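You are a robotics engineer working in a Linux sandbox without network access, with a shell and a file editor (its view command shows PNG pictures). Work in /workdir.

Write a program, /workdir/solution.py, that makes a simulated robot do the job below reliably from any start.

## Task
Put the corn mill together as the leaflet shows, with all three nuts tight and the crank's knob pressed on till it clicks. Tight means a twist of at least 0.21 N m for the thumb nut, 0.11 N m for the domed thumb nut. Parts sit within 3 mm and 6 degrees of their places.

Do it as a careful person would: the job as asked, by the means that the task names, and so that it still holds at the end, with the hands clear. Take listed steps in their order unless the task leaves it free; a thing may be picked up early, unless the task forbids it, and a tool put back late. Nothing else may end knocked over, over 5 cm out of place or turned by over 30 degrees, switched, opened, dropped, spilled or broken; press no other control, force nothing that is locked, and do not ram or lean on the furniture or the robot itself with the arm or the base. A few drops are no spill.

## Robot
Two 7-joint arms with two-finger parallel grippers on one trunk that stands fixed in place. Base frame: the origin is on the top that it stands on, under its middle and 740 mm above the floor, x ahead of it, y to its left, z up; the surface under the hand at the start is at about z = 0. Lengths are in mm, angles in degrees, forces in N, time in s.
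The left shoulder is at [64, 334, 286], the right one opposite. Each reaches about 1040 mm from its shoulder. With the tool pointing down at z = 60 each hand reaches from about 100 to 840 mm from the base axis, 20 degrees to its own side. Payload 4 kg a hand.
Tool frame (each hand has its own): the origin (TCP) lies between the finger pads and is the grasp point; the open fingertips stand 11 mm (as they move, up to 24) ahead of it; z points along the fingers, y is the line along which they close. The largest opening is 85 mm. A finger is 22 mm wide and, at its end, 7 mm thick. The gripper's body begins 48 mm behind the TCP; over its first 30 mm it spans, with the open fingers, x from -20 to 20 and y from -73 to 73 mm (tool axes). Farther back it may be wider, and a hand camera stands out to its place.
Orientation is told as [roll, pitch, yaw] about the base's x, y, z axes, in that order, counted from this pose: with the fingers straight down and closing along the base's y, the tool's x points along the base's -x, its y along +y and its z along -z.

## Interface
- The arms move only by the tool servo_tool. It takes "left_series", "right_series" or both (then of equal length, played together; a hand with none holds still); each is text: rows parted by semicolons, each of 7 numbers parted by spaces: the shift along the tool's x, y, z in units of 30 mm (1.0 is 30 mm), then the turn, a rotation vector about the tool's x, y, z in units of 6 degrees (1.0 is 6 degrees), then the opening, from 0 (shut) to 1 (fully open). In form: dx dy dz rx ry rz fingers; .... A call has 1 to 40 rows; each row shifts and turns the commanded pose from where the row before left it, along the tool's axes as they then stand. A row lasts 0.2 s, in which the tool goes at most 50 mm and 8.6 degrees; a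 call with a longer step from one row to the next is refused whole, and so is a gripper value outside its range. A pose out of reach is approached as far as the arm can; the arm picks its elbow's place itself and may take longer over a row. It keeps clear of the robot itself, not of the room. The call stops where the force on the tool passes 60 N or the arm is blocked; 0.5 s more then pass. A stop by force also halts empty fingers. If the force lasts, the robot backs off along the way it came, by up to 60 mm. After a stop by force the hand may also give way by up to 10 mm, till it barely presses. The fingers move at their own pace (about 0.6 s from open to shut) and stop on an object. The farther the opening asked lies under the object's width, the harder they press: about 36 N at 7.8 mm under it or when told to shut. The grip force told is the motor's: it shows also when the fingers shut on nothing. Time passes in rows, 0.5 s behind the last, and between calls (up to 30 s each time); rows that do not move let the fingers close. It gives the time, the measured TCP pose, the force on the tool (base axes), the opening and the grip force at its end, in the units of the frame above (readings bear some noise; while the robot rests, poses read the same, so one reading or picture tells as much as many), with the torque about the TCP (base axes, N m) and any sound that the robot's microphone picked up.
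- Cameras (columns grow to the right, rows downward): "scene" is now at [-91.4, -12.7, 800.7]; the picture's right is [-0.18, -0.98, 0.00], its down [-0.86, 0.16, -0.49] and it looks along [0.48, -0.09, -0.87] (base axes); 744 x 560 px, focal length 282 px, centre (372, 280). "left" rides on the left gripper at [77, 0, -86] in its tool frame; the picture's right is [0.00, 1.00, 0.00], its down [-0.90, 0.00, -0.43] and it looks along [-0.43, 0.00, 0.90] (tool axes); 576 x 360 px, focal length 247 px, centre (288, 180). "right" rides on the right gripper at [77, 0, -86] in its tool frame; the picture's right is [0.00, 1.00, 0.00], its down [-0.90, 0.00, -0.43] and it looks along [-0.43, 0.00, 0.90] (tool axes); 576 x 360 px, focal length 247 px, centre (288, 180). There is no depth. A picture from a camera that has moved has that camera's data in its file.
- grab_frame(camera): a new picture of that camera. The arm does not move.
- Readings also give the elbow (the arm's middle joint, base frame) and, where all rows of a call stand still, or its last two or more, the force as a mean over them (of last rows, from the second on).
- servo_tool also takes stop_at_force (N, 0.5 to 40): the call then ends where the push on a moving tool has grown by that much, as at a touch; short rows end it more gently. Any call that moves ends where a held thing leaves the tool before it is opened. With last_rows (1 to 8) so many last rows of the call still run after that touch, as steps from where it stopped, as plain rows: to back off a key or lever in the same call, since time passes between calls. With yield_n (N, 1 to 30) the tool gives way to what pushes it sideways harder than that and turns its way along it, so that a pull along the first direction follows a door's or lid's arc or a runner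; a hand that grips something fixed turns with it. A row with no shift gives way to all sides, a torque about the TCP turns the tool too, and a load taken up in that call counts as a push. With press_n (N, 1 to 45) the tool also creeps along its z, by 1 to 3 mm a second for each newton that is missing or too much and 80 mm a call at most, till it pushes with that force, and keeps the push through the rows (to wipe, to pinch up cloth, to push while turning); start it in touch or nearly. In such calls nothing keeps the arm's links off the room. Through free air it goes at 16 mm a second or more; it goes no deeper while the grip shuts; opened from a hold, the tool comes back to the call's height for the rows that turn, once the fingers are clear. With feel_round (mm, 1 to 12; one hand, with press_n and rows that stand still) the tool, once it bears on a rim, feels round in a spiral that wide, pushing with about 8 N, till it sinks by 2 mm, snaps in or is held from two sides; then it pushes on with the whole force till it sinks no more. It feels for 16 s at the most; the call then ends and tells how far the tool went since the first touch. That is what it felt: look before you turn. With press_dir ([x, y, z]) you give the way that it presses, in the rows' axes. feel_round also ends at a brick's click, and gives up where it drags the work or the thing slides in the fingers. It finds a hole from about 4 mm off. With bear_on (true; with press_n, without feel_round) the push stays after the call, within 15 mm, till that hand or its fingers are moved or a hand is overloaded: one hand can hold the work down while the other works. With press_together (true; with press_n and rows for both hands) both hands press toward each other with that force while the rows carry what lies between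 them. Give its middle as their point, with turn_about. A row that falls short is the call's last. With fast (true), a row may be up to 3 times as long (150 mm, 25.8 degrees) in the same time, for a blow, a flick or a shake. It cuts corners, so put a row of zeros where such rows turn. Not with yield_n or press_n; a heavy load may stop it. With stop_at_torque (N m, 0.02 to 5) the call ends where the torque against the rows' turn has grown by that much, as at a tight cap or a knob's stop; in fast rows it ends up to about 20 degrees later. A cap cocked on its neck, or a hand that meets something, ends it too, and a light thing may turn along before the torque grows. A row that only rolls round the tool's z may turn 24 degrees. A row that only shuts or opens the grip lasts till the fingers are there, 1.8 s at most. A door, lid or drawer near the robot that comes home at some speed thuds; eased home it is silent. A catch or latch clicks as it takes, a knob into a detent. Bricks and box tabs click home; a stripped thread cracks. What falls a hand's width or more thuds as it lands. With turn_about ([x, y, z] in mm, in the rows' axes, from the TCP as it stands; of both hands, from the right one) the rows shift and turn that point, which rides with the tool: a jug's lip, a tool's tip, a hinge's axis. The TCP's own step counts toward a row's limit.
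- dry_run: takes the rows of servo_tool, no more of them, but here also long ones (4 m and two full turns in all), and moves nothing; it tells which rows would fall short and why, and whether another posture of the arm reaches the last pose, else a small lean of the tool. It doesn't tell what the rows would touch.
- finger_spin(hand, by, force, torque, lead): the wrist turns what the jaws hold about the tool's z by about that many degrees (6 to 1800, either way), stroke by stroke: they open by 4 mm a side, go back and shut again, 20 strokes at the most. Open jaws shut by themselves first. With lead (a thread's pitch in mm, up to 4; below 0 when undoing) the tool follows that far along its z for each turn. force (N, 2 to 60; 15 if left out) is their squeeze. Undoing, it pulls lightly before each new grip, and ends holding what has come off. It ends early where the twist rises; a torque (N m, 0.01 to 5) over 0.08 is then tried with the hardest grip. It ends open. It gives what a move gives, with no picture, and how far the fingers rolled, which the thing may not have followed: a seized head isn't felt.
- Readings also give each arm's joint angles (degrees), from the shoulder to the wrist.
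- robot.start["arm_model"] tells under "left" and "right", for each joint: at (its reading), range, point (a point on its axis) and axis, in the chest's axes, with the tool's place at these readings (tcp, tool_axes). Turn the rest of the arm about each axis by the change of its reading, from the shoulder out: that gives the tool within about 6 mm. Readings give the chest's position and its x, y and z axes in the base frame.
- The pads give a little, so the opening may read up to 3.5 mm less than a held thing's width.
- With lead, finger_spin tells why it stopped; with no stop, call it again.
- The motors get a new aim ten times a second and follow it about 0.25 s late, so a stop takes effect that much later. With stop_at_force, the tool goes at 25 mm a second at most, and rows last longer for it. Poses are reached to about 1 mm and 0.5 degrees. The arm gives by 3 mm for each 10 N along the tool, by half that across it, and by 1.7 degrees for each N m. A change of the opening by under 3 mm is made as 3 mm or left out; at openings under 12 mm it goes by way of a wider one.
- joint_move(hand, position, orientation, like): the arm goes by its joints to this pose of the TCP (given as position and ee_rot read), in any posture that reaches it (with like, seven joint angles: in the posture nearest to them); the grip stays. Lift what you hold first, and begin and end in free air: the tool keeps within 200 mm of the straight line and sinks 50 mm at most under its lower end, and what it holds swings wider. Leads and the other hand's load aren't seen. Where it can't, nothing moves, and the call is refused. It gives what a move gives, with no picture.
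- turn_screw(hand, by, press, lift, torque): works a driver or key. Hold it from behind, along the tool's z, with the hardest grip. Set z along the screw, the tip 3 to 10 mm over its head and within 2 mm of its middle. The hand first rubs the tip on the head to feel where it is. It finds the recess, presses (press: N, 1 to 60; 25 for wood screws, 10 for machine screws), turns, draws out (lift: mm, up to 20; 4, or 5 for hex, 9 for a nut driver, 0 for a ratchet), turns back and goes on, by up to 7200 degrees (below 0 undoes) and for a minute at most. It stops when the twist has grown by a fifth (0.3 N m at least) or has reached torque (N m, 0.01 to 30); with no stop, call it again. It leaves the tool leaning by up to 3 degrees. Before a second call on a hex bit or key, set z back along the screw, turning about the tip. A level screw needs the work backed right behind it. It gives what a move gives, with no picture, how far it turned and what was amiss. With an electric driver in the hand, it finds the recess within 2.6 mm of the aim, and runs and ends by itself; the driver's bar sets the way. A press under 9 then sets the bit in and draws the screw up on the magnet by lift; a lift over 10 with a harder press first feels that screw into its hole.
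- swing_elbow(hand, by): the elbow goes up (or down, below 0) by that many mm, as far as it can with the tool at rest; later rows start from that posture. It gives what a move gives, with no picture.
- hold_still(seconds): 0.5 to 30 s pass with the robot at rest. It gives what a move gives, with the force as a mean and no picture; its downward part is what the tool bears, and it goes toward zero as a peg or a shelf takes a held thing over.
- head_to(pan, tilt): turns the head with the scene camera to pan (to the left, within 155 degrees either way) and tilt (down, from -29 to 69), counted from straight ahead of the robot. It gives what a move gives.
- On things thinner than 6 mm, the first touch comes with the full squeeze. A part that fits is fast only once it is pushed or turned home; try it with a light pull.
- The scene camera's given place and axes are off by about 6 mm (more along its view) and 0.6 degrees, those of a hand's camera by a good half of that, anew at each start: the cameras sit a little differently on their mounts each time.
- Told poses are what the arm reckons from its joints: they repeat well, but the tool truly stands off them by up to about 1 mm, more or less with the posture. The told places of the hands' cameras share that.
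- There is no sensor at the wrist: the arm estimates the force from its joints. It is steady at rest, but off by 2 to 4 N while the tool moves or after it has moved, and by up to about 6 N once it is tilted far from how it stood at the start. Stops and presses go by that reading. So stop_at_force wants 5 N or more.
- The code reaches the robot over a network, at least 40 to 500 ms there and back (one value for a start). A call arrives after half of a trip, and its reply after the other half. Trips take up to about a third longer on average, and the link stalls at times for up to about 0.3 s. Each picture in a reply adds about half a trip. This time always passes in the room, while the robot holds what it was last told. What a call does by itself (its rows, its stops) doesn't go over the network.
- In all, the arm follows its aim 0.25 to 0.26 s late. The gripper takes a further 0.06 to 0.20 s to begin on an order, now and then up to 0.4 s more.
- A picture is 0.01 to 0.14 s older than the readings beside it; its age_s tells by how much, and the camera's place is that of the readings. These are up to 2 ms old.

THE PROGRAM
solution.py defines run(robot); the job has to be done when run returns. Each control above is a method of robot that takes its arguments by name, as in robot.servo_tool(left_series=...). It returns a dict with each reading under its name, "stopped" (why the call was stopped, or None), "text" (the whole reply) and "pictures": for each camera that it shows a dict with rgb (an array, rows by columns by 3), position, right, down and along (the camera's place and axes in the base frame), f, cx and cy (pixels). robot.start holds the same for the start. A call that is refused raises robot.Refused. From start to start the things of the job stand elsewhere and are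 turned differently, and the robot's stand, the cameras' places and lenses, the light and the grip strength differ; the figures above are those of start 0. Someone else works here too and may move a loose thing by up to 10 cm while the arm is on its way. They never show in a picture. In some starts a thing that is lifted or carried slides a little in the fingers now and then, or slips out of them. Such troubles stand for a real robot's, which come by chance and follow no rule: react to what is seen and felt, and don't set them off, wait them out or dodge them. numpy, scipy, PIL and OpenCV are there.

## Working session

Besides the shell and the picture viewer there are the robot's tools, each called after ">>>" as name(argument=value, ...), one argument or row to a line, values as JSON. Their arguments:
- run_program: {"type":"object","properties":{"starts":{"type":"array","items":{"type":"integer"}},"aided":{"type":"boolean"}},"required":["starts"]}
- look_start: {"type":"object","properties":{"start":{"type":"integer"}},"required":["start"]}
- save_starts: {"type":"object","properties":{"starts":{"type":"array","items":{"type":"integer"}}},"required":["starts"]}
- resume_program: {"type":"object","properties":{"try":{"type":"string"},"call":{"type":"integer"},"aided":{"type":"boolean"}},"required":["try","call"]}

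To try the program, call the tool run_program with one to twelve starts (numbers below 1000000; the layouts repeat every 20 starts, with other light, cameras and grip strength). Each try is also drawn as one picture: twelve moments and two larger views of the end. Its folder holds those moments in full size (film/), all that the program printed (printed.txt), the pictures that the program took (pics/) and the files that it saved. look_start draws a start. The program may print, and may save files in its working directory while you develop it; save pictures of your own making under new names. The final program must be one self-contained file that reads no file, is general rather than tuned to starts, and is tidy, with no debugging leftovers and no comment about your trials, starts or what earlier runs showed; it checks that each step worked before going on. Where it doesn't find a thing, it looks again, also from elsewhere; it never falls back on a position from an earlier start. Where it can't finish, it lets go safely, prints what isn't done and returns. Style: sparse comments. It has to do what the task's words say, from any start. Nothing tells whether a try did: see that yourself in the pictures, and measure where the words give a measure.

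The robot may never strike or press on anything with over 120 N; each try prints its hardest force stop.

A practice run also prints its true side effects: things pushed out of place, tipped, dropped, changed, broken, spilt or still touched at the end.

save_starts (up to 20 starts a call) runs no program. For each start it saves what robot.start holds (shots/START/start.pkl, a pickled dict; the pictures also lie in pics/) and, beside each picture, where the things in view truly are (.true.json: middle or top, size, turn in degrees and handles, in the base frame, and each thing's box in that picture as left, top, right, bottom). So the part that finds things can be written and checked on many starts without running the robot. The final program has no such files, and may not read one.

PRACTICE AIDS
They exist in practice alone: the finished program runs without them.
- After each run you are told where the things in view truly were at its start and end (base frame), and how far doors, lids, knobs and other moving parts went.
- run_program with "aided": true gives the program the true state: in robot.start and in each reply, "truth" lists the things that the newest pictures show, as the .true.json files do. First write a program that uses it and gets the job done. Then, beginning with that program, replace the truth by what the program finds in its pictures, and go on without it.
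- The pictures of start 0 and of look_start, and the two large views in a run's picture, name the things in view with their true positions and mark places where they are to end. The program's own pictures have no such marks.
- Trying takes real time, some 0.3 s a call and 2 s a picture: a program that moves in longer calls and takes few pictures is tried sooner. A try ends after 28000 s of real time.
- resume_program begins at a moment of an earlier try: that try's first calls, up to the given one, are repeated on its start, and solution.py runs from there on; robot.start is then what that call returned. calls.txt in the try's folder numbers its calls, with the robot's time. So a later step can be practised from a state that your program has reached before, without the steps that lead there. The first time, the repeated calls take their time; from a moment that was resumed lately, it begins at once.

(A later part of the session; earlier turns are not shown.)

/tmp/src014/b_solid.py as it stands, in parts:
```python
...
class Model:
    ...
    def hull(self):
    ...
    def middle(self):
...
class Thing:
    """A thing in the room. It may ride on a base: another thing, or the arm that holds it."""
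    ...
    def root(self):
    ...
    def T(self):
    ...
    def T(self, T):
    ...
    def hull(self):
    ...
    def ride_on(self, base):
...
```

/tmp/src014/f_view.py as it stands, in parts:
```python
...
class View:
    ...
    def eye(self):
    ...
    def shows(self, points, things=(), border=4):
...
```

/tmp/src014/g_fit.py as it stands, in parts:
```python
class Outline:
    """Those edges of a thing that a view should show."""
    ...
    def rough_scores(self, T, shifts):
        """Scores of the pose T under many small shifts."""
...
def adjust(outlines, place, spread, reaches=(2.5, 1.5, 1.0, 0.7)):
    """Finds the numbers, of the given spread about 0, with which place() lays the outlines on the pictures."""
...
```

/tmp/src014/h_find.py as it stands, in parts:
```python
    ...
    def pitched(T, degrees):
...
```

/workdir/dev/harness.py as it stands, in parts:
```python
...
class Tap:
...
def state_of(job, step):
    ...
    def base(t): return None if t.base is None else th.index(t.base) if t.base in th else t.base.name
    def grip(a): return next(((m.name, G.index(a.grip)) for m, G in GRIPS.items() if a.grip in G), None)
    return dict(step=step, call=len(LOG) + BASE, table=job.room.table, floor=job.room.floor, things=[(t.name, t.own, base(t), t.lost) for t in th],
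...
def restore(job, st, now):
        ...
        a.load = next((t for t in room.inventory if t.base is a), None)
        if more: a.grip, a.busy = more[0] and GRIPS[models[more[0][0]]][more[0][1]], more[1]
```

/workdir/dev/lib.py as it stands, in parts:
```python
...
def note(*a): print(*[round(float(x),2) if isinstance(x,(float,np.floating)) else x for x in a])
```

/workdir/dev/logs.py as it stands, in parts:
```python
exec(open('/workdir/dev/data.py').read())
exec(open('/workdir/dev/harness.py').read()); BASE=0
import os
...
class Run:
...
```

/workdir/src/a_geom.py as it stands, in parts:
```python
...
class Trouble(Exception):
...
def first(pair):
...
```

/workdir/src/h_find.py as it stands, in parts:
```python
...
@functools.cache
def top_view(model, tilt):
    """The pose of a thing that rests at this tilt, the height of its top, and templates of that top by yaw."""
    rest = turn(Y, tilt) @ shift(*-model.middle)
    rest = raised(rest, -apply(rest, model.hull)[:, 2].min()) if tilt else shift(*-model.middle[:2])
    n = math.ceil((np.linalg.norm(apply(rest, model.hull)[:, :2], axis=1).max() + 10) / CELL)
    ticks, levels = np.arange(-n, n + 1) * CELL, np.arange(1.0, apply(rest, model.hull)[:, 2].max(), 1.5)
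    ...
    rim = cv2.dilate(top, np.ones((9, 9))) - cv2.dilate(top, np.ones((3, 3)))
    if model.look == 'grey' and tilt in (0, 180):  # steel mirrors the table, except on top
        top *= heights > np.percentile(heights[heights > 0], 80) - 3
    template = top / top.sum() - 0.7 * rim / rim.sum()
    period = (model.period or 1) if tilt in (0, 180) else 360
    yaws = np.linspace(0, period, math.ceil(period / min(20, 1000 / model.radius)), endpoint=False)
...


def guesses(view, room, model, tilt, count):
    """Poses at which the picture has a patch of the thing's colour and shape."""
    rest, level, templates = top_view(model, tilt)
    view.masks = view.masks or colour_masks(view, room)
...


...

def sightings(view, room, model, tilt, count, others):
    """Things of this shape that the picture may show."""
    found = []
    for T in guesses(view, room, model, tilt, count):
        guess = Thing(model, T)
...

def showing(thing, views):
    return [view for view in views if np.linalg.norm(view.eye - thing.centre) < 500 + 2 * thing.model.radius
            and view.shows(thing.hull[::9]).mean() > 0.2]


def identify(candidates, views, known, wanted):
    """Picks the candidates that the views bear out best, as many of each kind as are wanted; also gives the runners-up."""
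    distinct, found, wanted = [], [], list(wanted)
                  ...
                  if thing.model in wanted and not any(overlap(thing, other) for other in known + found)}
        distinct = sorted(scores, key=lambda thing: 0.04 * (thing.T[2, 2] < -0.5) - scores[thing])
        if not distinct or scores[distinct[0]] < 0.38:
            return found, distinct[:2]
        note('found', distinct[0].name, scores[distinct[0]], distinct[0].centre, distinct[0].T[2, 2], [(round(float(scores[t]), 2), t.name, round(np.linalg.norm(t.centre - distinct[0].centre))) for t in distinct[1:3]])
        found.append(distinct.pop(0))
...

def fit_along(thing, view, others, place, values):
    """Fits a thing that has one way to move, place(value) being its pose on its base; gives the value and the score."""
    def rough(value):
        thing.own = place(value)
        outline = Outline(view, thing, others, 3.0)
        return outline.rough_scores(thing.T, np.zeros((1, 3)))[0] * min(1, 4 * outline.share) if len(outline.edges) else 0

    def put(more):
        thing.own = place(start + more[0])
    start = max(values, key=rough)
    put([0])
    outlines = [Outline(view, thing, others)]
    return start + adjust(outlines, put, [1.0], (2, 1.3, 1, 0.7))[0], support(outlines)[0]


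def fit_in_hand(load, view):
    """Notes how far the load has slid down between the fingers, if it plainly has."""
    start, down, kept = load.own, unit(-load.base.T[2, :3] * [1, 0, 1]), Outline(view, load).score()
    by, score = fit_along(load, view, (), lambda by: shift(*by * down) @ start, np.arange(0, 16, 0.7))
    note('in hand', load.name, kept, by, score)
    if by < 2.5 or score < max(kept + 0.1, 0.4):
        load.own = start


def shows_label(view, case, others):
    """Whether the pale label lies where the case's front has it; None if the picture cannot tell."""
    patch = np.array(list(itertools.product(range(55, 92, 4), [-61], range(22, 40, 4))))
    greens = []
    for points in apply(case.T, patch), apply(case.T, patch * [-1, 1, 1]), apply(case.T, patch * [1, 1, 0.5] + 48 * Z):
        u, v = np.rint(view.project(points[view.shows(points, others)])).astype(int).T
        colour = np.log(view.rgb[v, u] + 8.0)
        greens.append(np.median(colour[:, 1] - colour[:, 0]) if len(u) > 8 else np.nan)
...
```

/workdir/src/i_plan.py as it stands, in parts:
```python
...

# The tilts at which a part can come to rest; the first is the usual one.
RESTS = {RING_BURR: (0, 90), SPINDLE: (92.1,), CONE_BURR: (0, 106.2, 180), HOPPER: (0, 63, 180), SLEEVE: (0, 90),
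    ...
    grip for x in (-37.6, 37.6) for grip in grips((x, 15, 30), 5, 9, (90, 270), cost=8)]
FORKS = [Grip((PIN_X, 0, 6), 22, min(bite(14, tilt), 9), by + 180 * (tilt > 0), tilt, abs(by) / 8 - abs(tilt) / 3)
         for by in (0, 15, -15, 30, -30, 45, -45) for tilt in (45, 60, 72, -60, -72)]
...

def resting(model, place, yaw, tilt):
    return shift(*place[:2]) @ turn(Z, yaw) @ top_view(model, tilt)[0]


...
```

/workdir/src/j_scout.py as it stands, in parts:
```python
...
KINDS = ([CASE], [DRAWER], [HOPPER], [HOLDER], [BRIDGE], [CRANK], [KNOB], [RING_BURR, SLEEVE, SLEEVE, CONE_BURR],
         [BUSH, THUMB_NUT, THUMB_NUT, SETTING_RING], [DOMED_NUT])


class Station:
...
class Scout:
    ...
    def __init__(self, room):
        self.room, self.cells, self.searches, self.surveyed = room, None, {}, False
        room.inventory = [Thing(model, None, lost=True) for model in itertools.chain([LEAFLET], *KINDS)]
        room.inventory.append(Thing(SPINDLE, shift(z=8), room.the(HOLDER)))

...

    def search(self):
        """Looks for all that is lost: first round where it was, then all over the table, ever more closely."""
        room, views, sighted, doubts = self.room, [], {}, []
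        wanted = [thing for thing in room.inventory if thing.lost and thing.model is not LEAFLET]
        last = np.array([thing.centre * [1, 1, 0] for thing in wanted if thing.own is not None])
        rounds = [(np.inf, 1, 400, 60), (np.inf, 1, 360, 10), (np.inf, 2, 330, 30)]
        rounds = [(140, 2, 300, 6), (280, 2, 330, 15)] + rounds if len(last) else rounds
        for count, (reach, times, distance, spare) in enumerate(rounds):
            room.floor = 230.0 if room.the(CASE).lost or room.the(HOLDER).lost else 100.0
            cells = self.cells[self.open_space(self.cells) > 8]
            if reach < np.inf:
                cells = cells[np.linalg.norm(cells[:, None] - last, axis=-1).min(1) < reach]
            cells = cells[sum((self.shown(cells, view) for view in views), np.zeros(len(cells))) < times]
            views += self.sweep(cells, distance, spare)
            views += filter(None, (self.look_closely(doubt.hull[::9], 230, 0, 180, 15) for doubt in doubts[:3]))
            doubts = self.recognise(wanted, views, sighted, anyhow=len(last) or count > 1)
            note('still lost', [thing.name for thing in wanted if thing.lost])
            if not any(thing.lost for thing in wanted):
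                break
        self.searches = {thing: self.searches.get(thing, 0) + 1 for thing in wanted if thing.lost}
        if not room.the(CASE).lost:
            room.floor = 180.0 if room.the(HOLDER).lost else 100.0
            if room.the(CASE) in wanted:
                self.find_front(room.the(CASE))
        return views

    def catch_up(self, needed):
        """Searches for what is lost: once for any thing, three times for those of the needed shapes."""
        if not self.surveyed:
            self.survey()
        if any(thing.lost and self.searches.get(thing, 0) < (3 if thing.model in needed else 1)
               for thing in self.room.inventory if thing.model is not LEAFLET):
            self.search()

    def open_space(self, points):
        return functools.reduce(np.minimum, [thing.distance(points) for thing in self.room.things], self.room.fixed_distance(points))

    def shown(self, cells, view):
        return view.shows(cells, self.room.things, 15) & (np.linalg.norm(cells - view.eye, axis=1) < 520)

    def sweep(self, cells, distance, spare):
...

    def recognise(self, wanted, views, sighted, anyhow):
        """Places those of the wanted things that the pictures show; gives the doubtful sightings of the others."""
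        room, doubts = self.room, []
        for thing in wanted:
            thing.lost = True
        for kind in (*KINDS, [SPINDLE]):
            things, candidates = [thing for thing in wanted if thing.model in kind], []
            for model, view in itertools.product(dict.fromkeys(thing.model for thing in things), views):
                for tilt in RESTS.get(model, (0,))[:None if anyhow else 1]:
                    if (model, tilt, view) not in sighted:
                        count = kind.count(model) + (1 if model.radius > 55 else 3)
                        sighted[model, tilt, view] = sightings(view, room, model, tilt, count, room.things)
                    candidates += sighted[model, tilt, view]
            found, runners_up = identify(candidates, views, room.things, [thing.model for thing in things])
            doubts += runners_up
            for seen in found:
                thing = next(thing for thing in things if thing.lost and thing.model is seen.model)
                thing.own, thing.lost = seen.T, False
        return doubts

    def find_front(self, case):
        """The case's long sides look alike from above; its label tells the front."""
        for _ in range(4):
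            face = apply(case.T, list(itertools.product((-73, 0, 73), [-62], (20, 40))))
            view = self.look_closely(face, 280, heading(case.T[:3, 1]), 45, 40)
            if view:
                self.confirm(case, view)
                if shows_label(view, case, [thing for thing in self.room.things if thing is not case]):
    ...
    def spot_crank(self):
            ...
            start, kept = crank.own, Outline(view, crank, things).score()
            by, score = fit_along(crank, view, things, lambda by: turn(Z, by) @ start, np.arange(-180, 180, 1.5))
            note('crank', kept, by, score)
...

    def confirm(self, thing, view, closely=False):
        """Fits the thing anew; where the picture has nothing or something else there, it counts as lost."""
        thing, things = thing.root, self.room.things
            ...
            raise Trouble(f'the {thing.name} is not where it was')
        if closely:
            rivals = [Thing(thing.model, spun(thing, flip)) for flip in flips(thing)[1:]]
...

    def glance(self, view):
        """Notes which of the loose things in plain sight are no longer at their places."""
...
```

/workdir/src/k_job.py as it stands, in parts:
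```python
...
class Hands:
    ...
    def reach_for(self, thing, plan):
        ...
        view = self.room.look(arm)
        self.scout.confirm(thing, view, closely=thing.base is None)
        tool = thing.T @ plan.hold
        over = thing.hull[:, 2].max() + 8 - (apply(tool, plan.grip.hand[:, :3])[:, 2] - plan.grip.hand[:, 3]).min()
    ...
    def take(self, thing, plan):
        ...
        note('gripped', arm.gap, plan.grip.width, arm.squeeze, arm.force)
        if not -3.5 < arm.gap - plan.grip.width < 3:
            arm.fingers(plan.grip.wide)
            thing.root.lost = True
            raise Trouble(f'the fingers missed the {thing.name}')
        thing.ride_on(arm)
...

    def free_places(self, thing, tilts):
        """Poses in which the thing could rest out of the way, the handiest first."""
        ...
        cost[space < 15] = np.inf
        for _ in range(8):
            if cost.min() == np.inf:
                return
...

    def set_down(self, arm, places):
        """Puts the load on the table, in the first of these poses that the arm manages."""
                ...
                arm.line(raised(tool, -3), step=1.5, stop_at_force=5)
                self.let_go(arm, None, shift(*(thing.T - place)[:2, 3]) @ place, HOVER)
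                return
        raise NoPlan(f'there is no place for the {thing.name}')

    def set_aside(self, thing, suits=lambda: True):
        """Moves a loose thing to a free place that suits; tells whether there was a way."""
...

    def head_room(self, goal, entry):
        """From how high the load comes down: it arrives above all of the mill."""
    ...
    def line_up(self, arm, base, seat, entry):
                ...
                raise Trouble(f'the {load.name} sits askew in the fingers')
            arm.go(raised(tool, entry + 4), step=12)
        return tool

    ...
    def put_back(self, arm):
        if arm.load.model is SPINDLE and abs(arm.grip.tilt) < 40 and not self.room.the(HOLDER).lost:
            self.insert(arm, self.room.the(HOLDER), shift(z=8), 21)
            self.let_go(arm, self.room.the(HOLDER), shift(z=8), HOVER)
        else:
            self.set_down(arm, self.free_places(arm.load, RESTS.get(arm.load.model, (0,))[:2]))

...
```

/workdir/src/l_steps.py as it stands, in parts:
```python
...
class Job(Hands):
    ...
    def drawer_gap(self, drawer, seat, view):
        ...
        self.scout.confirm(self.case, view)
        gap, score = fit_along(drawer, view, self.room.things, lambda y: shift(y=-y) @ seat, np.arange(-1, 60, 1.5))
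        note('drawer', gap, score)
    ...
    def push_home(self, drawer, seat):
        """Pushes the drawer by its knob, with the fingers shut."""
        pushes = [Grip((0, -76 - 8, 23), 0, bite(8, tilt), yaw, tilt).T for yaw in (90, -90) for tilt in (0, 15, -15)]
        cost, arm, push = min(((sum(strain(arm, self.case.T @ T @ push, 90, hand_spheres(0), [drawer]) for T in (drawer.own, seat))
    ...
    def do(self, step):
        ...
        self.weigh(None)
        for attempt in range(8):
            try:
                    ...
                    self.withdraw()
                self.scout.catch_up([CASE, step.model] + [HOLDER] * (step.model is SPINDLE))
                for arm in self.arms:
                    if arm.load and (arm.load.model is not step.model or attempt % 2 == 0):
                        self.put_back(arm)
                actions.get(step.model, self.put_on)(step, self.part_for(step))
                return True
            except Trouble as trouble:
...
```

```bash
cd /workdir; cp -r src old/src015b 2>/dev/null; python - <<'E'
import re
p='src/i_plan.py'; s=open(p).read()
a=s.index("# The tilts at which"); b=s.index("FORKS = [")
new='''def pitched(*angles):
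    return [(0, angle) for angle in angles]


# How each part can come to rest, as roll and pitch; the handiest way first.
RESTS = {DRAWER: [(0, 0), (-90, 0), (-3.1, 90), (-3.1, -90), (-4, 180)], RING_BURR: pitched(0, 90), SPINDLE: pitched(92.1),
         CONE_BURR: pitched(0, 106.2, 180), HOPPER: pitched(0, 63, 180), SLEEVE: pitched(0, 90),
         BUSH: pitched(0, 90, 69.4, 180), THUMB_NUT: pitched(0, 90, 180), SETTING_RING: pitched(0, 90),
         CRANK: [(0, 0), (90, 0), (-90, 0), (0, 193)], DOMED_NUT: pitched(0, 90, 180), KNOB: pitched(0, 83, 180),
         CASE: pitched(0), HOLDER: pitched(0), BRIDGE: pitched(0)}
HOVER = 95.0


class Grip:
    """A way to hold a part, given by the pose of the fingertips' middle in the part's frame."""

    def __init__(self, tip, width, tilt, cost=0.0):
        self.T = tip @ shift(z=-fingertip(width))
        self.width, self.wide, self.tilt, self.cost = width, width + 16, tilt, cost
        self.hand = np.vstack([hand_spheres(self.wide), hand_spheres(width)[:24]])


def grips(at, width, tilts=(0, 15, 30, 45), yaws=(0,), past=22.0, cost=0.0, best=0.0, frame=np.eye(4)):
    """Grips whose pads cover the upright through `at`, end at its height, and reach no farther than `past` beyond it."""
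    found = []
    for yaw, tilt in itertools.product(yaws, tilts):
        cos, sin = abs(math.cos(math.radians(tilt))), math.sin(math.radians(tilt))
        ahead, up = 11 * cos - max(11 * (cos ** 2 - sin ** 2), 22 * cos - past), math.copysign(11 * sin, 90 - tilt)
        for side in (1, -1) if tilt % 180 else (1,):
            tip = frame @ shift(*at) @ turn(Z, yaw) @ tool_pose((side * ahead, 0, up), 0, side * tilt)
            found.append(Grip(tip, width, side * tilt, cost + abs(tilt - best) / 3))
    return found


def lying_grips(low, width, past):
    """Grips on a round part that lies on its side, slanting so that it can be stood up."""
    return grips((0, 0, low), width, (40, 50, 60), past=past, cost=3)


def righting_grips(low, high, width, past):
    """Grips that move a round part as it lies, or take it from underneath."""
    return grips((0, 0, low), width, (90,), past=past) + grips((0, 0, high), width, (110, 122, 135, 160, 180), past=past)


def stabbing(at, depth, yaw, tilt, most=np.inf):
    """The pose of fingertips that point through `at` and end this depth under it."""
    bite = (depth - 11 * abs(math.sin(math.radians(tilt)))) / math.cos(math.radians(tilt))
    return tool_pose(at, yaw, tilt) @ shift(z=min(bite, most))


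# Grips that put a part on the mill, and those that only move it about on the table.
GRIPS = {
    DRAWER: [grip for x in (-20, 20) for grip in grips((x, -42.5, 30), 7.8, (0, 20, 40), (0, 180))]
            + [grip for x in (-37.6, 37.6) for grip in grips((x, -22, 21), 5, (0, 20), (90, 270), cost=8)],
    RING_BURR: grips((0, 0, 9.5), 55.6) + lying_grips(9.5, 55.6, 22),
    SPINDLE: grips((0, 0, 94), 9.8, (0, 30, 60)) + grips((0, 0, 88), 9.8, (45, 55, 65), past=5.2, cost=3),
    CONE_BURR: grips((0, 0, 19), 21.4) + grips((0, 0, 19), 21.4, (50, 60, 70), past=8, cost=3),
    HOPPER: grips((0, 51.3, 43.5), 4.8) + grips((0, -51.3, 43.5), 4.8),
    SLEEVE: grips((0, 0, 48), 19.8) + lying_grips(46, 19.8, 8.4),
    BRIDGE: grips((0, 0, 2), 32) + [grip for x in (-58, 58) for grip in grips((x, 0, 2), 32, cost=15)],
    BUSH: grips((0, 0, 13.5), 26.8) + lying_grips(13.5, 26.8, 11.5),
    THUMB_NUT: grips((0, 0, 3), 29.4) + lying_grips(2, 29.4, 12.5),
    SETTING_RING: grips((0, 0, 2), 33.3) + lying_grips(2, 33.3, 14.5),
    CRANK: grips((36, 0, 2), 13.8, (0, 15, 30), (0, 180)),
    DOMED_NUT: grips((0, 0, 2), 24.7, (0,)) + grips((0, 0, 1.6), 24.7, (15, 30)) + lying_grips(1.6, 24.7, 10.5),
    KNOB: grips((0, 0, 22), 31.8, (0,)) + grips((0, 0, 21), 31.8, (25, 35, 45, 55, 65), past=13, cost=8, best=42),
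}
SPARE_GRIPS = {
    DRAWER: grips((0, 63, 19), 5, (0,), (0, 180), cost=8)
            + [grip for x in (-37.6, 37.6) for grip in grips((x, 15, 21), 5, (0, 40, 52), (90, 270), cost=8)]
            + [grip for x in (-20, 20) for grip in grips((x, -42.5, 30), 7.8, (52,), (0, 180))]
            + grips((0, 0, 51), 17.4, (0, 40, 52), (0, 90, 180, 270), cost=20, frame=shift(z=23.5) @ turn(X, 90)),
    RING_BURR: grips((0, 0, 2), 55.6, (90,), past=12),
    SPINDLE: grips((0, 0, 65), 9.8, (90,), past=5.7),
    CONE_BURR: grips((0, 0, 19.5), 21.4, (90, 105), past=7) + grips((0, 0, 12), 37.4, (125, 140, 160, 180)),
    HOPPER: grips((0, 0, 12), 66, (110, 122, 135)),
    SLEEVE: grips((0, 0, 30), 19.8, (90,), past=8.4),
    BRIDGE: [],
    BUSH: righting_grips(7, 22.2, 26.8, 11.5),
    THUMB_NUT: righting_grips(-2, 13.3, 29.4, 12.5),
    SETTING_RING: grips((0, 0, -3), 33.3, (90,), past=12),
    CRANK: grips((PIN_X, 0, 12.5), 7.8, (40, 50, 60), (90, 270), past=8, cost=8),
    DOMED_NUT: righting_grips(-5, 15, 24.7, 10.5),
    KNOB: righting_grips(22, 43.3, 31.8, 12),
}
'''
s=s[:a]+new+s[b:]
s=s.replace('''FORKS = [Grip((PIN_X, 0, 6), 22, min(bite(14, tilt), 9), by + 180 * (tilt > 0), tilt, abs(by) / 8 - abs(tilt) / 3)''',
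'''FORKS = [Grip(stabbing((PIN_X, 0, 6), 14, by + 180 * (tilt > 0), tilt, 9), 22, tilt, abs(by) / 8)''')
s=s.replace('''def resting(model, place, yaw, tilt):
    return shift(*place[:2]) @ turn(Z, yaw) @ top_view(model, tilt)[0]
''','''def restings(model, place, rest):
    """The poses, one for each way of facing, in which a part can rest so at this place."""
    yaws = range(0, 360, 45) if model.period or rest[1] % 180 else (0,)
    return [shift(*place[:2]) @ turn(Z, yaw) @ top_view(model, rest)[0] for yaw in yaws]


def rests_up_to(thing):
    """The rests that are handier than the one that the thing is in, and that one."""
    rests = RESTS[thing.model]
    return rests[:1 + np.argmax([top_view(thing.model, rest)[0][2, :3] @ thing.T[2, :3] for rest in rests])]
''')
open(p,'w').write(s)

p='src/h_find.py'; s=open(p).read()
s=s.replace('''def top_view(model, tilt):
    """The pose of a thing that rests at this tilt, the height of its top, and templates of that top by yaw."""
    rest = turn(Y, tilt) @ shift(*-model.middle)
    rest = raised(rest, -apply(rest, model.hull)[:, 2].min()) if tilt else shift(*-model.middle[:2])
''','''def top_view(model, angles):
    """The pose of a thing that rests at this roll and pitch, the height of its top, and templates of that top by yaw."""
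    rest = turn(Y, angles[1]) @ turn(X, angles[0]) @ shift(*-model.middle)
    rest = raised(rest, -apply(rest, model.hull)[:, 2].min()) if any(angles) else shift(*-model.middle[:2])
    level = abs(rest[2, 2]) > 0.999
''')
s=s.replace("if model.look == 'grey' and tilt in (0, 180):","if model.look == 'grey' and level:")
s=s.replace("period = (model.period or 1) if tilt in (0, 180) else 360","period = (model.period or 1) if level else 360")
s=s.replace("def guesses(view, room, model, tilt, count):","def guesses(view, room, model, angles, count):")
s=s.replace("rest, level, templates = top_view(model, tilt)","rest, level, templates = top_view(model, angles)")
s=s.replace("def sightings(view, room, model, tilt, count, others):","def sightings(view, room, model, angles, count, others):")
s=s.replace("for T in guesses(view, room, model, tilt, count):","for T in guesses(view, room, model, angles, count):")
s=s.replace('''def showing(thing, views):
    return [view for view in views if np.linalg.norm(view.eye - thing.centre) < 500 + 2 * thing.model.radius
            and view.shows(thing.hull[::9]).mean() > 0.2]
''','''def showing(thing, views):
    """The views that show the thing; two from close by are better than all others."""
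    seen = [(view, np.linalg.norm(view.eye - thing.centre), view.shows(thing.hull[::9]).mean()) for view in views]
    close = [view for view, distance, share in seen if distance < 260 and share > 0.7]
    return close if len(close) > 1 else [view for view, distance, share in seen
                                         if distance < 500 + 2 * thing.model.radius and share > 0.2]
''')
s=s.replace("distinct = sorted(scores, key=lambda thing: 0.04 * (thing.T[2, 2] < -0.5) - scores[thing])","distinct = sorted(scores, key=scores.get, reverse=True)")
s=s.replace("[(round(float(scores[t]), 2), t.name, round(np.linalg.norm(t.centre - distinct[0].centre))) for t in distinct[1:3]]","[(round(float(scores[t]), 2), t.name, round(np.linalg.norm(t.centre - distinct[0].centre)), round(float(t.T[2, 2]), 1)) for t in distinct[1:3]]")
a=s.index("def fit_along"); b=s.index("def shows_label")
s=s[:a]+'''def fit_along(thing, view, others, place, values):
    """Fits a thing that has one way to move, place(value) being its pose on its base; gives the score and the value."""
    def rough(value):
        thing.own = place(value)
        outline = Outline(view, thing, others, 3.0)
        return outline.rough_scores(thing.T, np.zeros((1, 3)))[0] * min(1, 4 * outline.share) if len(outline.edges) else 0

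    def fit(start):
        def put(more):
            thing.own = place(start + more[0])
        put([0])
        outlines = [Outline(view, thing, others)]
        value = start + adjust(outlines, put, [1.0], (2, 1.3, 1, 0.7))[0]
        score, share = support(outlines)
        return score * min(1, 4 * share), value
    score, value = max(map(fit, sorted(values, key=rough)[-5:]))
    thing.own = place(value)
    return score, value


def fit_in_hand(load, view):
    """Notes how far the load has slid down between the fingers, if it plainly has."""
    start, down, kept = load.own, unit(-load.base.T[2, :3] * [1, 0, 1]), Outline(view, load).score()
    most = np.clip(22 - (apply(start, load.model.hull) @ down).min(), 10, 32)
    score, by = fit_along(load, view, (), lambda by: shift(*by * down) @ start, np.arange(0, most, 0.7))
    note('in hand', load.name, kept, by, score)
    if by < 2.5 or score < max(kept + 0.1, 0.4):
        load.own = start


'''+s[b:]
open(p,'w').write(s)

p='src/j_scout.py'; s=open(p).read()
s=s.replace("by, score = fit_along(crank","score, by = fit_along(crank")
open(p,'w').write(s)
p='src/l_steps.py'; s=open(p).read()
s=s.replace("gap, score = fit_along(drawer","score, gap = fit_along(drawer")
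s=s.replace("pushes = [Grip((0, -76 - 8, 23), 0, bite(8, tilt), yaw, tilt).T for yaw in (90, -90) for tilt in (0, 15, -15)]",
"pushes = [Grip(stabbing((0, -84, 23), 8, yaw, tilt), 0, tilt).T for yaw in (90, -90) for tilt in (0, 15, -15)]")
open(p,'w').write(s)
E
cat dev/lib.py; grep -n "in hand" runs/015_start9/notes.txt | head -30; grep -n "drawer [0-9-]" runs/015*/notes.txt
```

```text
import glob,pickle,json,sys,time
import numpy as np
np.set_printoptions(precision=2,suppress=True,linewidth=170)
for f in sorted(glob.glob('/workdir/src/*.py')):
    exec(compile(open(f).read(),f,'exec'))
def shot(s):
    st=pickle.load(open(f'/workdir/shots/{s}/start.pkl','rb'))
    tr={}
    for c in ('scene','left','right'):
        j=json.load(open(f'/workdir/shots/{s}/pics/000_{c}.true.json'))
        for t in (j['things'] if isinstance(j,dict) else j): tr[(t['name'],tuple(t['centre']))]=t
    return st,list(tr.values())
def note(*a): print(*[round(float(x),2) if isinstance(x,(float,np.floating)) else x for x in a])
31:[46 136s] in hand drawer 0.58 -0.52 0.66
33:[48 142s] in hand drawer 0.59 -0.59 0.65
35:[51 147s] in hand drawer 0.62 -0.54 0.67
69:[112 299s] in hand ring burr 0.64 -0.05 0.65
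71:[114 302s] in hand ring burr 0.63 -0.21 0.66
81:[135 348s] in hand spindle 0.6 -0.12 0.6
83:[137 351s] in hand spindle 0.58 -0.13 0.59
96:[157 395s] in hand cone burr 0.59 -0.36 0.67
98:[159 398s] in hand cone burr 0.53 -0.38 0.6
111:[179 457s] in hand hopper 0.16 1.71 0.26
113:[181 460s] in hand hopper 0.17 1.82 0.27
125:[201 507s] in hand sleeve 0.16 12.87 0.23
127:[203 510s] in hand sleeve 0.29 12.45 0.3
133:[208 527s] in hand sleeve 0.24 14.91 0.28
135:[211 537s] in hand sleeve 0.28 13.73 0.38
137:[213 540s] in hand sleeve 0.45 12.12 0.54
143:[218 568s] in hand sleeve 0.25 9.47 0.27
160:[239 626s] in hand bush 0.5 -0.72 0.61
170:[257 669s] in hand sleeve 0.72 0.31 0.71
172:[259 672s] in hand sleeve 0.62 0.87 0.67
195:[294 749s] in hand sleeve 0.6 0.32 0.62
197:[296 752s] in hand sleeve 0.56 0.3 0.58
209:[318 804s] in hand bridge 0.71 -0.18 0.71
211:[320 806s] in hand bridge 0.69 -0.26 0.7
224:[340 850s] in hand bush 0.51 -0.08 0.52
226:[342 852s] in hand bush 0.5 0.12 0.51
241:[363 898s] in hand thumb nut 0.34 -0.32 0.38
243:[365 900s] in hand thumb nut 0.43 -0.46 0.51
262:[397 1127s] in hand thumb nut 0.38 -0.94 0.35
264:[399 1129s] in hand thumb nut 0.4 -1.42 0.45
runs/015_start0/notes.txt:7:[36 90s] found drawer 0.52 [201.01 140.26  21.8 ] 1.0 [(0.52, 'drawer', 0), (0.52, 'drawer', 0)]
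runs/015_start0/notes.txt:38:[63 194s] confirm drawer 0.76 0.95 [0.29 0.53 0.  ] -0.05
runs/015_start0/notes.txt:40:[65 197s] confirm drawer 0.6 0.78 [-0.55  0.18  0.  ] -0.01
runs/015_start0/notes.txt:44:[72 208s] in hand drawer 0.5 -0.67 0.65
runs/015_start0/notes.txt:46:[74 213s] in hand drawer 0.52 -0.7 0.66
runs/015_start0/notes.txt:48:[77 218s] in hand drawer 0.56 -0.58 0.68
runs/015_start0/notes.txt:52:[86 238s] drawer 30.66 0.79
runs/015_start0/notes.txt:55:[95 256s] drawer 0.98 0.76
runs/015_start13/notes.txt:7:[28 50s] found drawer 0.63 [209.74   2.76  21.8 ] 1.0 [(0.52, 'drawer', 22), (0.46, 'drawer', 30)]
runs/015_start13/notes.txt:28:[36 108s] confirm drawer 0.77 0.95 [-0.01 -0.45  0.  ] -0.06
runs/015_start13/notes.txt:30:[38 111s] confirm drawer 0.63 0.8 [-0.   -0.12  0.  ] -0.07
runs/015_start13/notes.txt:33:[45 124s] in hand drawer 0.61 -0.39 0.7
runs/015_start13/notes.txt:35:[47 128s] in hand drawer 0.61 -0.39 0.69
runs/015_start13/notes.txt:37:[50 132s] in hand drawer 0.64 -0.32 0.7
runs/015_start13/notes.txt:41:[59 150s] drawer 29.34 0.43
runs/015_start13/notes.txt:44:[68 164s] drawer -0.04 0.58
runs/015_start14/notes.txt:7:[32 66s] found drawer 0.61 [218.16 -22.28  21.8 ] 1.0 [(0.61, 'drawer', 0), (0.47, 'drawer', 27)]
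runs/015_start14/notes.txt:39:[58 166s] confirm drawer 0.71 1.0 [ 1.45 -0.4   0.  ] -0.18
runs/015_start14/notes.txt:41:[60 168s] confirm drawer 0.67 0.96 [-0.01 -0.11  0.  ] 0.02
runs/015_start14/notes.txt:42:[60 168s] glance drawer 0.72 1.0
runs/015_start14/notes.txt:44:[67 181s] in hand drawer 0.59 -0.45 0.68
runs/015_start14/notes.txt:46:[69 185s] in hand drawer 0.58 -0.51 0.67
runs/015_start14/notes.txt:48:[72 188s] in hand drawer 0.58 -0.47 0.64
runs/015_start14/notes.txt:52:[81 207s] drawer 28.64 0.59
runs/015_start14/notes.txt:55:[90 223s] drawer 7.67 0.27
runs/015_start14/notes.txt:58:[95 236s] drawer 7.74 0.27
runs/015_start14/notes.txt:61:[104 250s] drawer 0.12 0.53
runs/015_start15/notes.txt:7:[33 68s] found drawer 0.46 [572.32 386.11  21.8 ] 1.0 [(0.3, 'drawer', 21), (0.29, 'drawer', 23)]
runs/015_start15/notes.txt:23:[45 131s] found drawer 0.45 [572.06 386.35  21.8 ] 1.0 [(0.3, 'drawer', 22), (0.3, 'drawer', 20)]
runs/015_start15/notes.txt:39:[62 204s] found drawer 0.41 [570.29 385.98  21.8 ] 1.0 [(0.4, 'drawer', 1), (0.3, 'drawer', 19)]
runs/015_start15/notes.txt:69:[87 286s] confirm drawer 0.74 1.0 [-0.13 -0.69  0.  ] -0.24
runs/015_start15/notes.txt:71:[89 288s] confirm drawer 0.62 0.92 [-0.08  0.3   0.  ] -0.07
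runs/015_start15/notes.txt:72:[89 288s] glance drawer 0.74 1.0
runs/015_start15/notes.txt:74:[96 302s] in hand drawer 0.68 0.03 0.68
runs/015_start15/notes.txt:76:[98 306s] in hand drawer 0.67 0.12 0.68
runs/015_start15/notes.txt:78:[101 310s] in hand drawer 0.6 0.19 0.62
runs/015_start15/notes.txt:82:[112 338s] drawer 30.91 0.7
runs/015_start15/notes.txt:85:[121 353s] drawer 1.55 0.76
runs/015_start18/notes.txt:7:[30 59s] found drawer 0.61 [190.67 -72.05  21.8 ] 1.0 [(0.42, 'drawer', 21), (0.41, 'drawer', 26)]
runs/015_start18/notes.txt:28:[39 117s] confirm drawer 0.76 0.97 [0.02 1.09 0.  ] 0.22
runs/015_start18/notes.txt:30:[41 119s] confirm drawer 0.71 0.86 [ 0.03 -0.17  0.  ] 0.06
runs/015_start18/notes.txt:32:[48 135s] in hand drawer 0.66 0.15 0.67
runs/015_start18/notes.txt:34:[50 139s] in hand drawer 0.67 0.18 0.67
runs/015_start18/notes.txt:36:[53 143s] in hand drawer 0.64 0.26 0.65
runs/015_start18/notes.txt:40:[62 161s] drawer 30.04 0.48
runs/015_start18/notes.txt:43:[71 176s] drawer 0.22 0.56
runs/015_start2/notes.txt:7:[31 59s] found drawer 0.59 [137.68 195.23  21.8 ] 1.0 [(0.59, 'drawer', 0), (0.59, 'drawer', 0)]
runs/015_start2/notes.txt:38:[58 158s] confirm drawer 0.73 1.0 [-0.04  0.38  0.  ] -0.36
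runs/015_start2/notes.txt:40:[60 162s] confirm drawer 0.68 0.92 [ 0.78 -0.21  0.  ] -0.08
runs/015_start2/notes.txt:41:[60 162s] glance drawer 0.73 1.0
runs/015_start2/notes.txt:45:[67 175s] in hand drawer 0.43 -0.69 0.74
runs/015_start2/notes.txt:50:[73 192s] found drawer 0.56 [255.15 106.67  21.8 ] 1.0 [(0.5, 'drawer', 21), (0.32, 'drawer', 25)]
runs/015_start2/notes.txt:53:[76 198s] confirm drawer 0.5 1.0 [-1.11 -0.13  0.  ] -0.57
runs/015_start2/notes.txt:55:[78 201s] confirm drawer 0.4 0.96 [-0.18 -0.3   0.  ] -0.15
runs/015_start2/notes.txt:56:[78 201s] glance drawer 0.5 1.0
runs/015_start2/notes.txt:60:[85 211s] in hand drawer 0.44 -0.51 0.46
runs/015_start2/notes.txt:62:[87 216s] in hand drawer 0.39 -0.57 0.4
runs/015_start2/notes.txt:64:[90 220s] in hand drawer 0.41 -0.44 0.41
runs/015_start2/notes.txt:68:[99 241s] drawer 29.68 0.56
runs/015_start2/notes.txt:71:[108 258s] drawer 0.19 0.56
runs/015_start5/notes.txt:7:[33 68s] found drawer 0.47 [278.17 190.15  21.8 ] 1.0 [(0.47, 'drawer', 0), (0.47, 'drawer', 2)]
runs/015_start5/notes.txt:28:[40 113s] confirm drawer 0.75 1.0 [-0.78 -0.03  0.  ] 0.27
runs/015_start5/notes.txt:30:[42 115s] confirm drawer 0.63 0.96 [ 0.1  -0.06  0.  ] 0.23
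runs/015_start5/notes.txt:31:[42 115s] glance drawer 0.76 1.0
runs/015_start5/notes.txt:33:[49 126s] in hand drawer 0.63 -0.22 0.65
runs/015_start5/notes.txt:35:[51 130s] in hand drawer 0.62 -0.09 0.62
runs/015_start5/notes.txt:37:[54 134s] in hand drawer 0.61 -0.01 0.61
runs/015_start5/notes.txt:41:[63 152s] drawer 31.26 0.58
runs/015_start5/notes.txt:44:[72 168s] drawer 1.13 0.56
runs/015_start7/notes.txt:7:[39 98s] found drawer 0.47 [ -33.67 -200.69   21.8 ] 1.0 [(0.46, 'drawer', 0), (0.46, 'drawer', 0)]
runs/015_start7/notes.txt:38:[72 218s] confirm drawer 0.66 0.61 [1.44 0.17 0.  ] -0.06
runs/015_start7/notes.txt:40:[74 221s] confirm drawer 0.57 0.95 [ 0.12 -0.14  0.  ] -0.01
runs/015_start7/notes.txt:42:[82 239s] in hand drawer 0.58 -0.03 0.58
runs/015_start7/notes.txt:44:[84 244s] in hand drawer 0.55 -0.01 0.55
runs/015_start7/notes.txt:46:[87 249s] in hand drawer 0.55 0.07 0.55
runs/015_start7/notes.txt:50:[97 274s] drawer 30.8 0.62
runs/015_start7/notes.txt:53:[106 293s] drawer 1.54 0.67
runs/015_start8/notes.txt:7:[33 64s] found drawer 0.54 [251.61 281.62  21.8 ] 1.0 [(0.53, 'drawer', 0), (0.44, 'drawer', 7)]
runs/015_start8/notes.txt:46:[68 175s] confirm drawer 0.66 1.0 [ 0.36 -1.25  0.  ] 0.17
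runs/015_start8/notes.txt:48:[70 178s] confirm drawer 0.64 0.97 [-0.16  0.18  0.  ] 0.11
runs/015_start8/notes.txt:49:[70 178s] glance drawer 0.66 1.0
runs/015_start8/notes.txt:52:[77 188s] in hand drawer 0.56 0.42 0.59
runs/015_start8/notes.txt:54:[79 193s] in hand drawer 0.61 0.27 0.65
runs/015_start8/notes.txt:56:[82 197s] in hand drawer 0.62 0.3 0.65
runs/015_start8/notes.txt:60:[91 215s] drawer 30.24 0.54
runs/015_start8/notes.txt:63:[100 231s] drawer 8.01 0.3
runs/015_start8/notes.txt:66:[105 247s] drawer 0.34 0.55
runs/015_start8/notes.txt:69:[114 262s] drawer 0.24 0.65
runs/015_start9/notes.txt:7:[32 73s] found drawer 0.6 [207.08 136.96  21.8 ] 1.0 [(0.59, 'drawer', 0), (0.59, 'drawer', 0)]
runs/015_start9/notes.txt:26:[37 122s] confirm drawer 0.77 1.0 [-0.17  0.12  0.  ] 0.13
runs/015_start9/notes.txt:28:[39 125s] confirm drawer 0.71 0.97 [0.45 0.4  0.  ] 0.09
runs/015_start9/notes.txt:29:[39 125s] glance drawer 0.77 1.0
runs/015_start9/notes.txt:31:[46 136s] in hand drawer 0.58 -0.52 0.66
runs/015_start9/notes.txt:33:[48 142s] in hand drawer 0.59 -0.59 0.65
runs/015_start9/notes.txt:35:[51 147s] in hand drawer 0.62 -0.54 0.67
runs/015_start9/notes.txt:39:[60 168s] drawer 29.16 0.56
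runs/015_start9/notes.txt:42:[69 186s] drawer 0.24 0.57
```

```bash
cd /workdir; python - <<'E'
p='src/j_scout.py'; s=open(p).read()
s=s.replace("self.room, self.cells, self.searches, self.surveyed = room, None, {}, False","self.room, self.cells, self.searches, self.examined, self.surveyed = room, None, {}, set(), False")
a=s.index("    def search(self):"); b=s.index("    def catch_up")
s=s[:a]+'''    def search(self):
        """Looks for all that is lost: first round where it was, then all over the table, ever more closely."""
        room, views, sighted, doubts = self.room, [], {}, []
        wanted = [thing for thing in room.inventory if thing.lost and thing.model is not LEAFLET]
        last = np.array([thing.centre * [1, 1, 0] for thing in wanted if thing.own is not None])
        rounds = [(np.inf, 1, 400, 60), (np.inf, 1, 360, 10), (np.inf, 2, 330, 30)]
        rounds = [(140, 2, 300, 6), (280, 2, 330, 15)] + rounds if len(last) else rounds
        self.examined -= set(wanted)
        for count, (reach, times, distance, spare) in enumerate(rounds):
            self.set_floor()
            cells = self.cells[self.open_space(self.cells) > 8]
            if reach < np.inf:
                cells = cells[np.linalg.norm(cells[:, None] - last, axis=-1).min(1) < reach]
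            cells = cells[sum((self.shown(cells, view) for view in views), np.zeros(len(cells))) < times]
            views += self.sweep(cells, distance, spare)
            views += filter(None, (self.look_closely(doubt.hull[::9], 230, 0, 180, 15) for doubt in doubts[:3]))
            doubts = self.recognise(wanted, views, sighted, anyhow=len(last) or count > 1)
            for _ in range(2 if len(last) else 0):
                fresh = [thing for thing in wanted if not thing.lost and thing in room.loose and self.close_views(thing, views) < 2]
                if fresh:
                    views += [view for thing in fresh for view in self.examine(thing)]
                    doubts = self.recognise(wanted, views, sighted, anyhow=True)
            note('still lost', [thing.name for thing in wanted if thing.lost])
            if not any(thing.lost for thing in wanted):
                break
        self.examined |= {thing for thing in wanted if not thing.lost and self.close_views(thing, views) > 1}
        self.searches = {thing: self.searches.get(thing, 0) + 1 for thing in wanted if thing.lost}
        self.set_floor()
        if room.the(CASE) in wanted and not room.the(CASE).lost:
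            self.find_front(room.the(CASE))
        return views

    def set_floor(self):
        room = self.room
        lost = {thing.model for thing in room.inventory if thing.root.lost}
        room.floor = 230.0 if lost & {CASE, HOLDER} else 175.0 if lost & {SPINDLE, DRAWER} else 100.0

    def examine(self, thing):
        """Two slanting pictures from close by, which tell how a part lies."""
        self.set_floor()
        views, yaw, spread = [], 0, 180
        for _ in range(2):
            view = self.look_closely(thing.hull[::9], 220, yaw, spread, 45)
            if view:
                views.append(view)
                yaw, spread = heading(thing.centre - view.eye) + 180, 110
        return views

'''+s[b:]
open(p,'w').write(s)
E
```

```text
(no output)
```

```bash
cd /workdir; python - <<'E'
p='src/h_find.py'; s=open(p).read()
a=s.index("def showing"); b=s.index("def identify")
s=s[:a]+'''def close_ups(thing, views):
    return [view for view in views if np.linalg.norm(view.eye - thing.centre) < 270
            and angle_between(view.eye - thing.centre, Z) > 22 and view.shows(thing.hull[::9]).mean() > 0.7]


def showing(thing, views):
    """The views that show the thing; two slanting close-ups are better than all others."""
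    close = close_ups(thing, views)
    return close if len(close) > 1 else [view for view in views if view.shows(thing.hull[::9]).mean() > 0.2
                                         and np.linalg.norm(view.eye - thing.centre) < 500 + 2 * thing.model.radius]


'''+s[b:]
open(p,'w').write(s)

p='src/j_scout.py'; s=open(p).read()
s=s.replace("self.close_views(thing, views)","len(close_ups(thing, views))")
s=s.replace("fresh = [thing for thing in wanted if not thing.lost and thing in room.loose and len(close_ups(thing, views)) < 2]",
            "fresh = [thing for thing in room.loose if thing in wanted and len(close_ups(thing, views)) < 2]")
a=s.index("    def recognise"); b=s.index("    def find_front")
s=s[:a]+'''    def recognise(self, wanted, views, sighted, anyhow):
        """Places those of the wanted things that the pictures show; gives the doubtful sightings of the others."""
        room, doubts = self.room, []
        for thing in wanted:
            thing.base, thing.lost = None, True
        for kind in (*KINDS, [SPINDLE]):
            things, candidates = [thing for thing in wanted if thing.model in kind], []
            for model, view in itertools.product(dict.fromkeys(thing.model for thing in things), views):
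                for rest in RESTS[model] if anyhow else [RESTS[model][model is KNOB]]:
                    if (model, rest, view) not in sighted:
                        count = kind.count(model) + (1 if model.radius > 55 else 3)
                        sighted[model, rest, view] = sightings(view, room, model, rest, count, room.things)
                    candidates += sighted[model, rest, view]
            found, runners_up = identify(candidates, views, room.things, [thing.model for thing in things])
            doubts += runners_up
            for seen in found:
                thing = next(thing for thing in things if thing.lost and thing.model is seen.model)
                thing.own, thing.lost = seen.T, False
        spindle, holder = room.the(SPINDLE), room.the(HOLDER)
        if spindle.lost and not holder.lost:
            standing = Thing(SPINDLE, IN_HOLDER, holder)
            note('standing', evidence(standing, showing(standing, views), room.things))
            if evidence(standing, showing(standing, views), room.things) > 0.38:
                spindle.own, spindle.base, spindle.lost = IN_HOLDER, holder, False
        return doubts

'''+s[b:]
s=s.replace("Thing(SPINDLE, shift(z=8), room.the(HOLDER))","Thing(SPINDLE, IN_HOLDER, room.the(HOLDER))")
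s=s.replace('''[BUSH, THUMB_NUT, THUMB_NUT, SETTING_RING], [DOMED_NUT])
''','''[BUSH, THUMB_NUT, THUMB_NUT, SETTING_RING], [DOMED_NUT])
IN_HOLDER = shift(z=8)
''')
a=s.index("        if closely:"); b=s.index("    def glance")
s=s[:a]+'''        return score

    def cross_check(self, thing, view, score):
        """Counts the thing as lost, with its like, if the picture has it facing another way or being one of them."""
        others = [other for other in self.room.things if other is not thing]
        alike = [other for other in self.room.inventory if other.base is None and other.model is not thing.model
                 and any(thing.model in kind and other.model in kind for kind in KINDS)]
        rivals = [Thing(thing.model, spun(thing, flip)) for flip in flips(thing)[1:]]
        rivals += [Thing(model, thing.T) for model in dict.fromkeys(other.model for other in alike) if thing.T[2, 2] > 0.9]
        scores = [refit(rival, view, others)[0] for rival in rivals]
        note('rivals', np.array(scores))
        if max(scores, default=0) > score + 0.08:
            for other in [thing] + [other for other in alike if other.model is rivals[np.argmax(scores)].model]:
                other.lost = True
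            raise Trouble(f'the {thing.name} is not as it seemed')

'''+s[b:]
s=s.replace('''    def confirm(self, thing, view, closely=False):
        """Fits the thing anew; where the picture has nothing or something else there, it counts as lost."""''','''    def confirm(self, thing, view):
        """Fits the thing anew and gives the score; where the picture has nothing there, it counts as lost."""''')
open(p,'w').write(s)

p='src/k_job.py'; s=open(p).read()
s=s.replace('''        self.scout.confirm(thing, view, closely=thing.base is None)
''','''        score = self.scout.confirm(thing, view)
        if thing.base is None and thing not in self.scout.examined:
            self.scout.cross_check(thing, view, score)
''')
s=s.replace('''        if not -3.5 < arm.gap - plan.grip.width < 3:
            arm.fingers(plan.grip.wide)
            thing.root.lost = True
''','''        if not -3 < arm.gap - plan.grip.width < 2.2:
            arm.fingers(plan.grip.wide)
            thing.root.lost = True
            thing.ride_on(None)
            thing.lost = True
''')
s=s.replace("def free_places(self, thing, tilts):","def free_places(self, thing, rests):")
a=s.index("        for _ in range(8):\n            if cost.min()"); b=s.index("    def set_down")
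s=s[:a]+'''        places = []
        while len(places) < 8 and cost.min() < np.inf:
            places.append(cells[cost.argmin()])
            cost[np.linalg.norm(cells - places[-1], axis=1) < 80] = np.inf
        return [T for rest in rests for place in places for T in restings(thing.model, place, rest)]

'''+s[b:]
s=s.replace('''                self.let_go(arm, None, shift(*(thing.T - place)[:2, 3]) @ place, HOVER)
                return
''','''                self.let_go(arm, None, shift(*(thing.T - place)[:2, 3]) @ place, HOVER)
                thing.lost = bool(place[2, 2] < 0.99)  # it may roll or topple
                return
''')
a=s.index("    def set_aside"); b=s.index("    def head_room")
s=s[:a]+'''    def set_aside(self, thing, suits=lambda: True, righting=False):
        """Moves a loose thing to a free place that suits, if need be as it lies; tells whether there was a way."""
        start, takes = thing.T, list(ways_to_take(thing, self.arms, GRIPS[thing.model] + SPARE_GRIPS[thing.model]))
        places = self.free_places(thing, rests_up_to(thing)[:-1 if righting else None])
        for i, place in enumerate(places if takes else ()):
            plan = plan_move(takes, thing, place, HOVER)
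            thing.T = place
            suitable = plan and suits()
            thing.T = start
            if suitable:
                note('set aside', thing.name, place[:3, 3], place[2, :3])
                self.take(thing, plan)
                self.set_down(plan.arm, places[i:] + places[:i])
                self.scout.catch_up([thing.model])
                if thing.lost:
                    raise Trouble(f'the {thing.name} has got away')
                return True
        return False

    def prepare(self, thing, goal, top, arms, choice):
        """A plan to bring the thing to the goal; where there is none, it or its neighbours are moved first."""
        def plan(ignore=()):
            return plan_move(ways_to_take(thing, arms, choice, ignore), thing, goal, top, ignore)

        def any_takes(ignore=()):
            return ways_to_take(thing, self.arms, GRIPS[thing.model] + SPARE_GRIPS[thing.model], ignore)

        def can_be_righted():
            takes = list(any_takes())
            return any(plan_move(takes, thing, T, HOVER) for rest in rests_up_to(thing)[:-1]
                       for T in restings(thing.model, thing.centre, rest))

        def make_room(hindered, *poses):
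            hand = np.vstack([apply(T @ hindered.hold, hindered.grip.hand[:, :3]) for T in poses])
            return any(self.set_aside(other) for other in sorted(others, key=lambda other: other.distance(hand).min())[:2])
        for _ in range(6):
            direct = plan()
            if direct:
                return direct
            others = [other for other in self.room.loose if other is not thing]
            hindered = plan(others)
            if hindered and make_room(hindered, thing.T, goal):
                continue
            if thing.base:
                break
            tipped = len(rests_up_to(thing)) > 1
            if self.set_aside(thing, plan) or tipped and (self.set_aside(thing, righting=True)
                                                          or self.set_aside(thing, can_be_righted)):
                continue
            hindered = next(any_takes(others), None)
            if not (hindered and make_room(hindered, thing.T)):
                break
        raise NoPlan(f'no grip suits the {thing.name}')

'''+s[b:]
s=s.replace('''            arm.go(raised(tool, entry + 4), step=12)
        return tool''','''            arm.go(raised(tool, entry + 4), step=12, stop_at_force=15)
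        return tool''')
s=s.replace('''            self.insert(arm, self.room.the(HOLDER), shift(z=8), 21)
            self.let_go(arm, self.room.the(HOLDER), shift(z=8), HOVER)
        else:
            self.set_down(arm, self.free_places(arm.load, RESTS.get(arm.load.model, (0,))[:2]))''','''            self.insert(arm, self.room.the(HOLDER), IN_HOLDER, 21)
            self.let_go(arm, self.room.the(HOLDER), IN_HOLDER, HOVER)
        else:
            self.set_down(arm, self.free_places(arm.load, RESTS[arm.load.model]))''')
open(p,'w').write(s)

p='src/l_steps.py'; s=open(p).read()
s=s.replace("for attempt in range(8):","for attempt in range(12):")
s=s.replace('''                        self.put_back(arm)
                actions.get''','''                        self.put_back(arm)
                self.scout.catch_up([CASE, step.model] + [HOLDER] * (step.model is SPINDLE))
                actions.get''').replace('''                self.scout.catch_up([CASE, step.model] + [HOLDER] * (step.model is SPINDLE))
                for arm in self.arms:''','''                for arm in self.arms:''')
open(p,'w').write(s)

p='dev/harness.py'; s=open(p).read()
s=s.replace("next(((m.name, G.index(a.grip)) for m, G in GRIPS.items() if a.grip in G), None)","next(((m.name, (G + SPARE_GRIPS[m]).index(a.grip)) for m, G in GRIPS.items() if a.grip in G + SPARE_GRIPS[m]), None)")
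s=s.replace("more[0] and GRIPS[models[more[0][0]]][more[0][1]]","more[0] and ((GRIPS[models[more[0][0]]] + SPARE_GRIPS[models[more[0][0]]]) * 3)[more[0][1]]")
open(p,'w').write(s)
E
grep -n "def do" -A24 src/l_steps.py
```

```text
239:    def do(self, step):
240-        """Does one step, with more tries if it goes wrong."""
241-        actions = {DRAWER: self.slide_in, THUMB_NUT: self.screw_on, CRANK: self.hang_crank, DOMED_NUT: self.lock_crank,
242-                   KNOB: self.press_on}
243-        self.weigh(None)
244-        for attempt in range(12):
245-            try:
246-                if attempt:
247-                    self.withdraw()
248-                for arm in self.arms:
249-                    if arm.load and (arm.load.model is not step.model or attempt % 2 == 0):
250-                        self.put_back(arm)
251-                self.scout.catch_up([CASE, step.model] + [HOLDER] * (step.model is SPINDLE))
252-                actions.get(step.model, self.put_on)(step, self.part_for(step))
253-                return True
254-            except Trouble as trouble:
255-                print(f'{step.model.name}: {trouble}')
256-                note('TROUBLE', str(trouble))
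257-                self.weigh(trouble)
258-        return False
259-
260-    def weigh(self, trouble):
261-        """Holds the trouble against the pose last made for; where no pose is left, all get a new chance."""
262-        if trouble is None or isinstance(trouble, NoPlan):
263-            for arm in self.arms:
```

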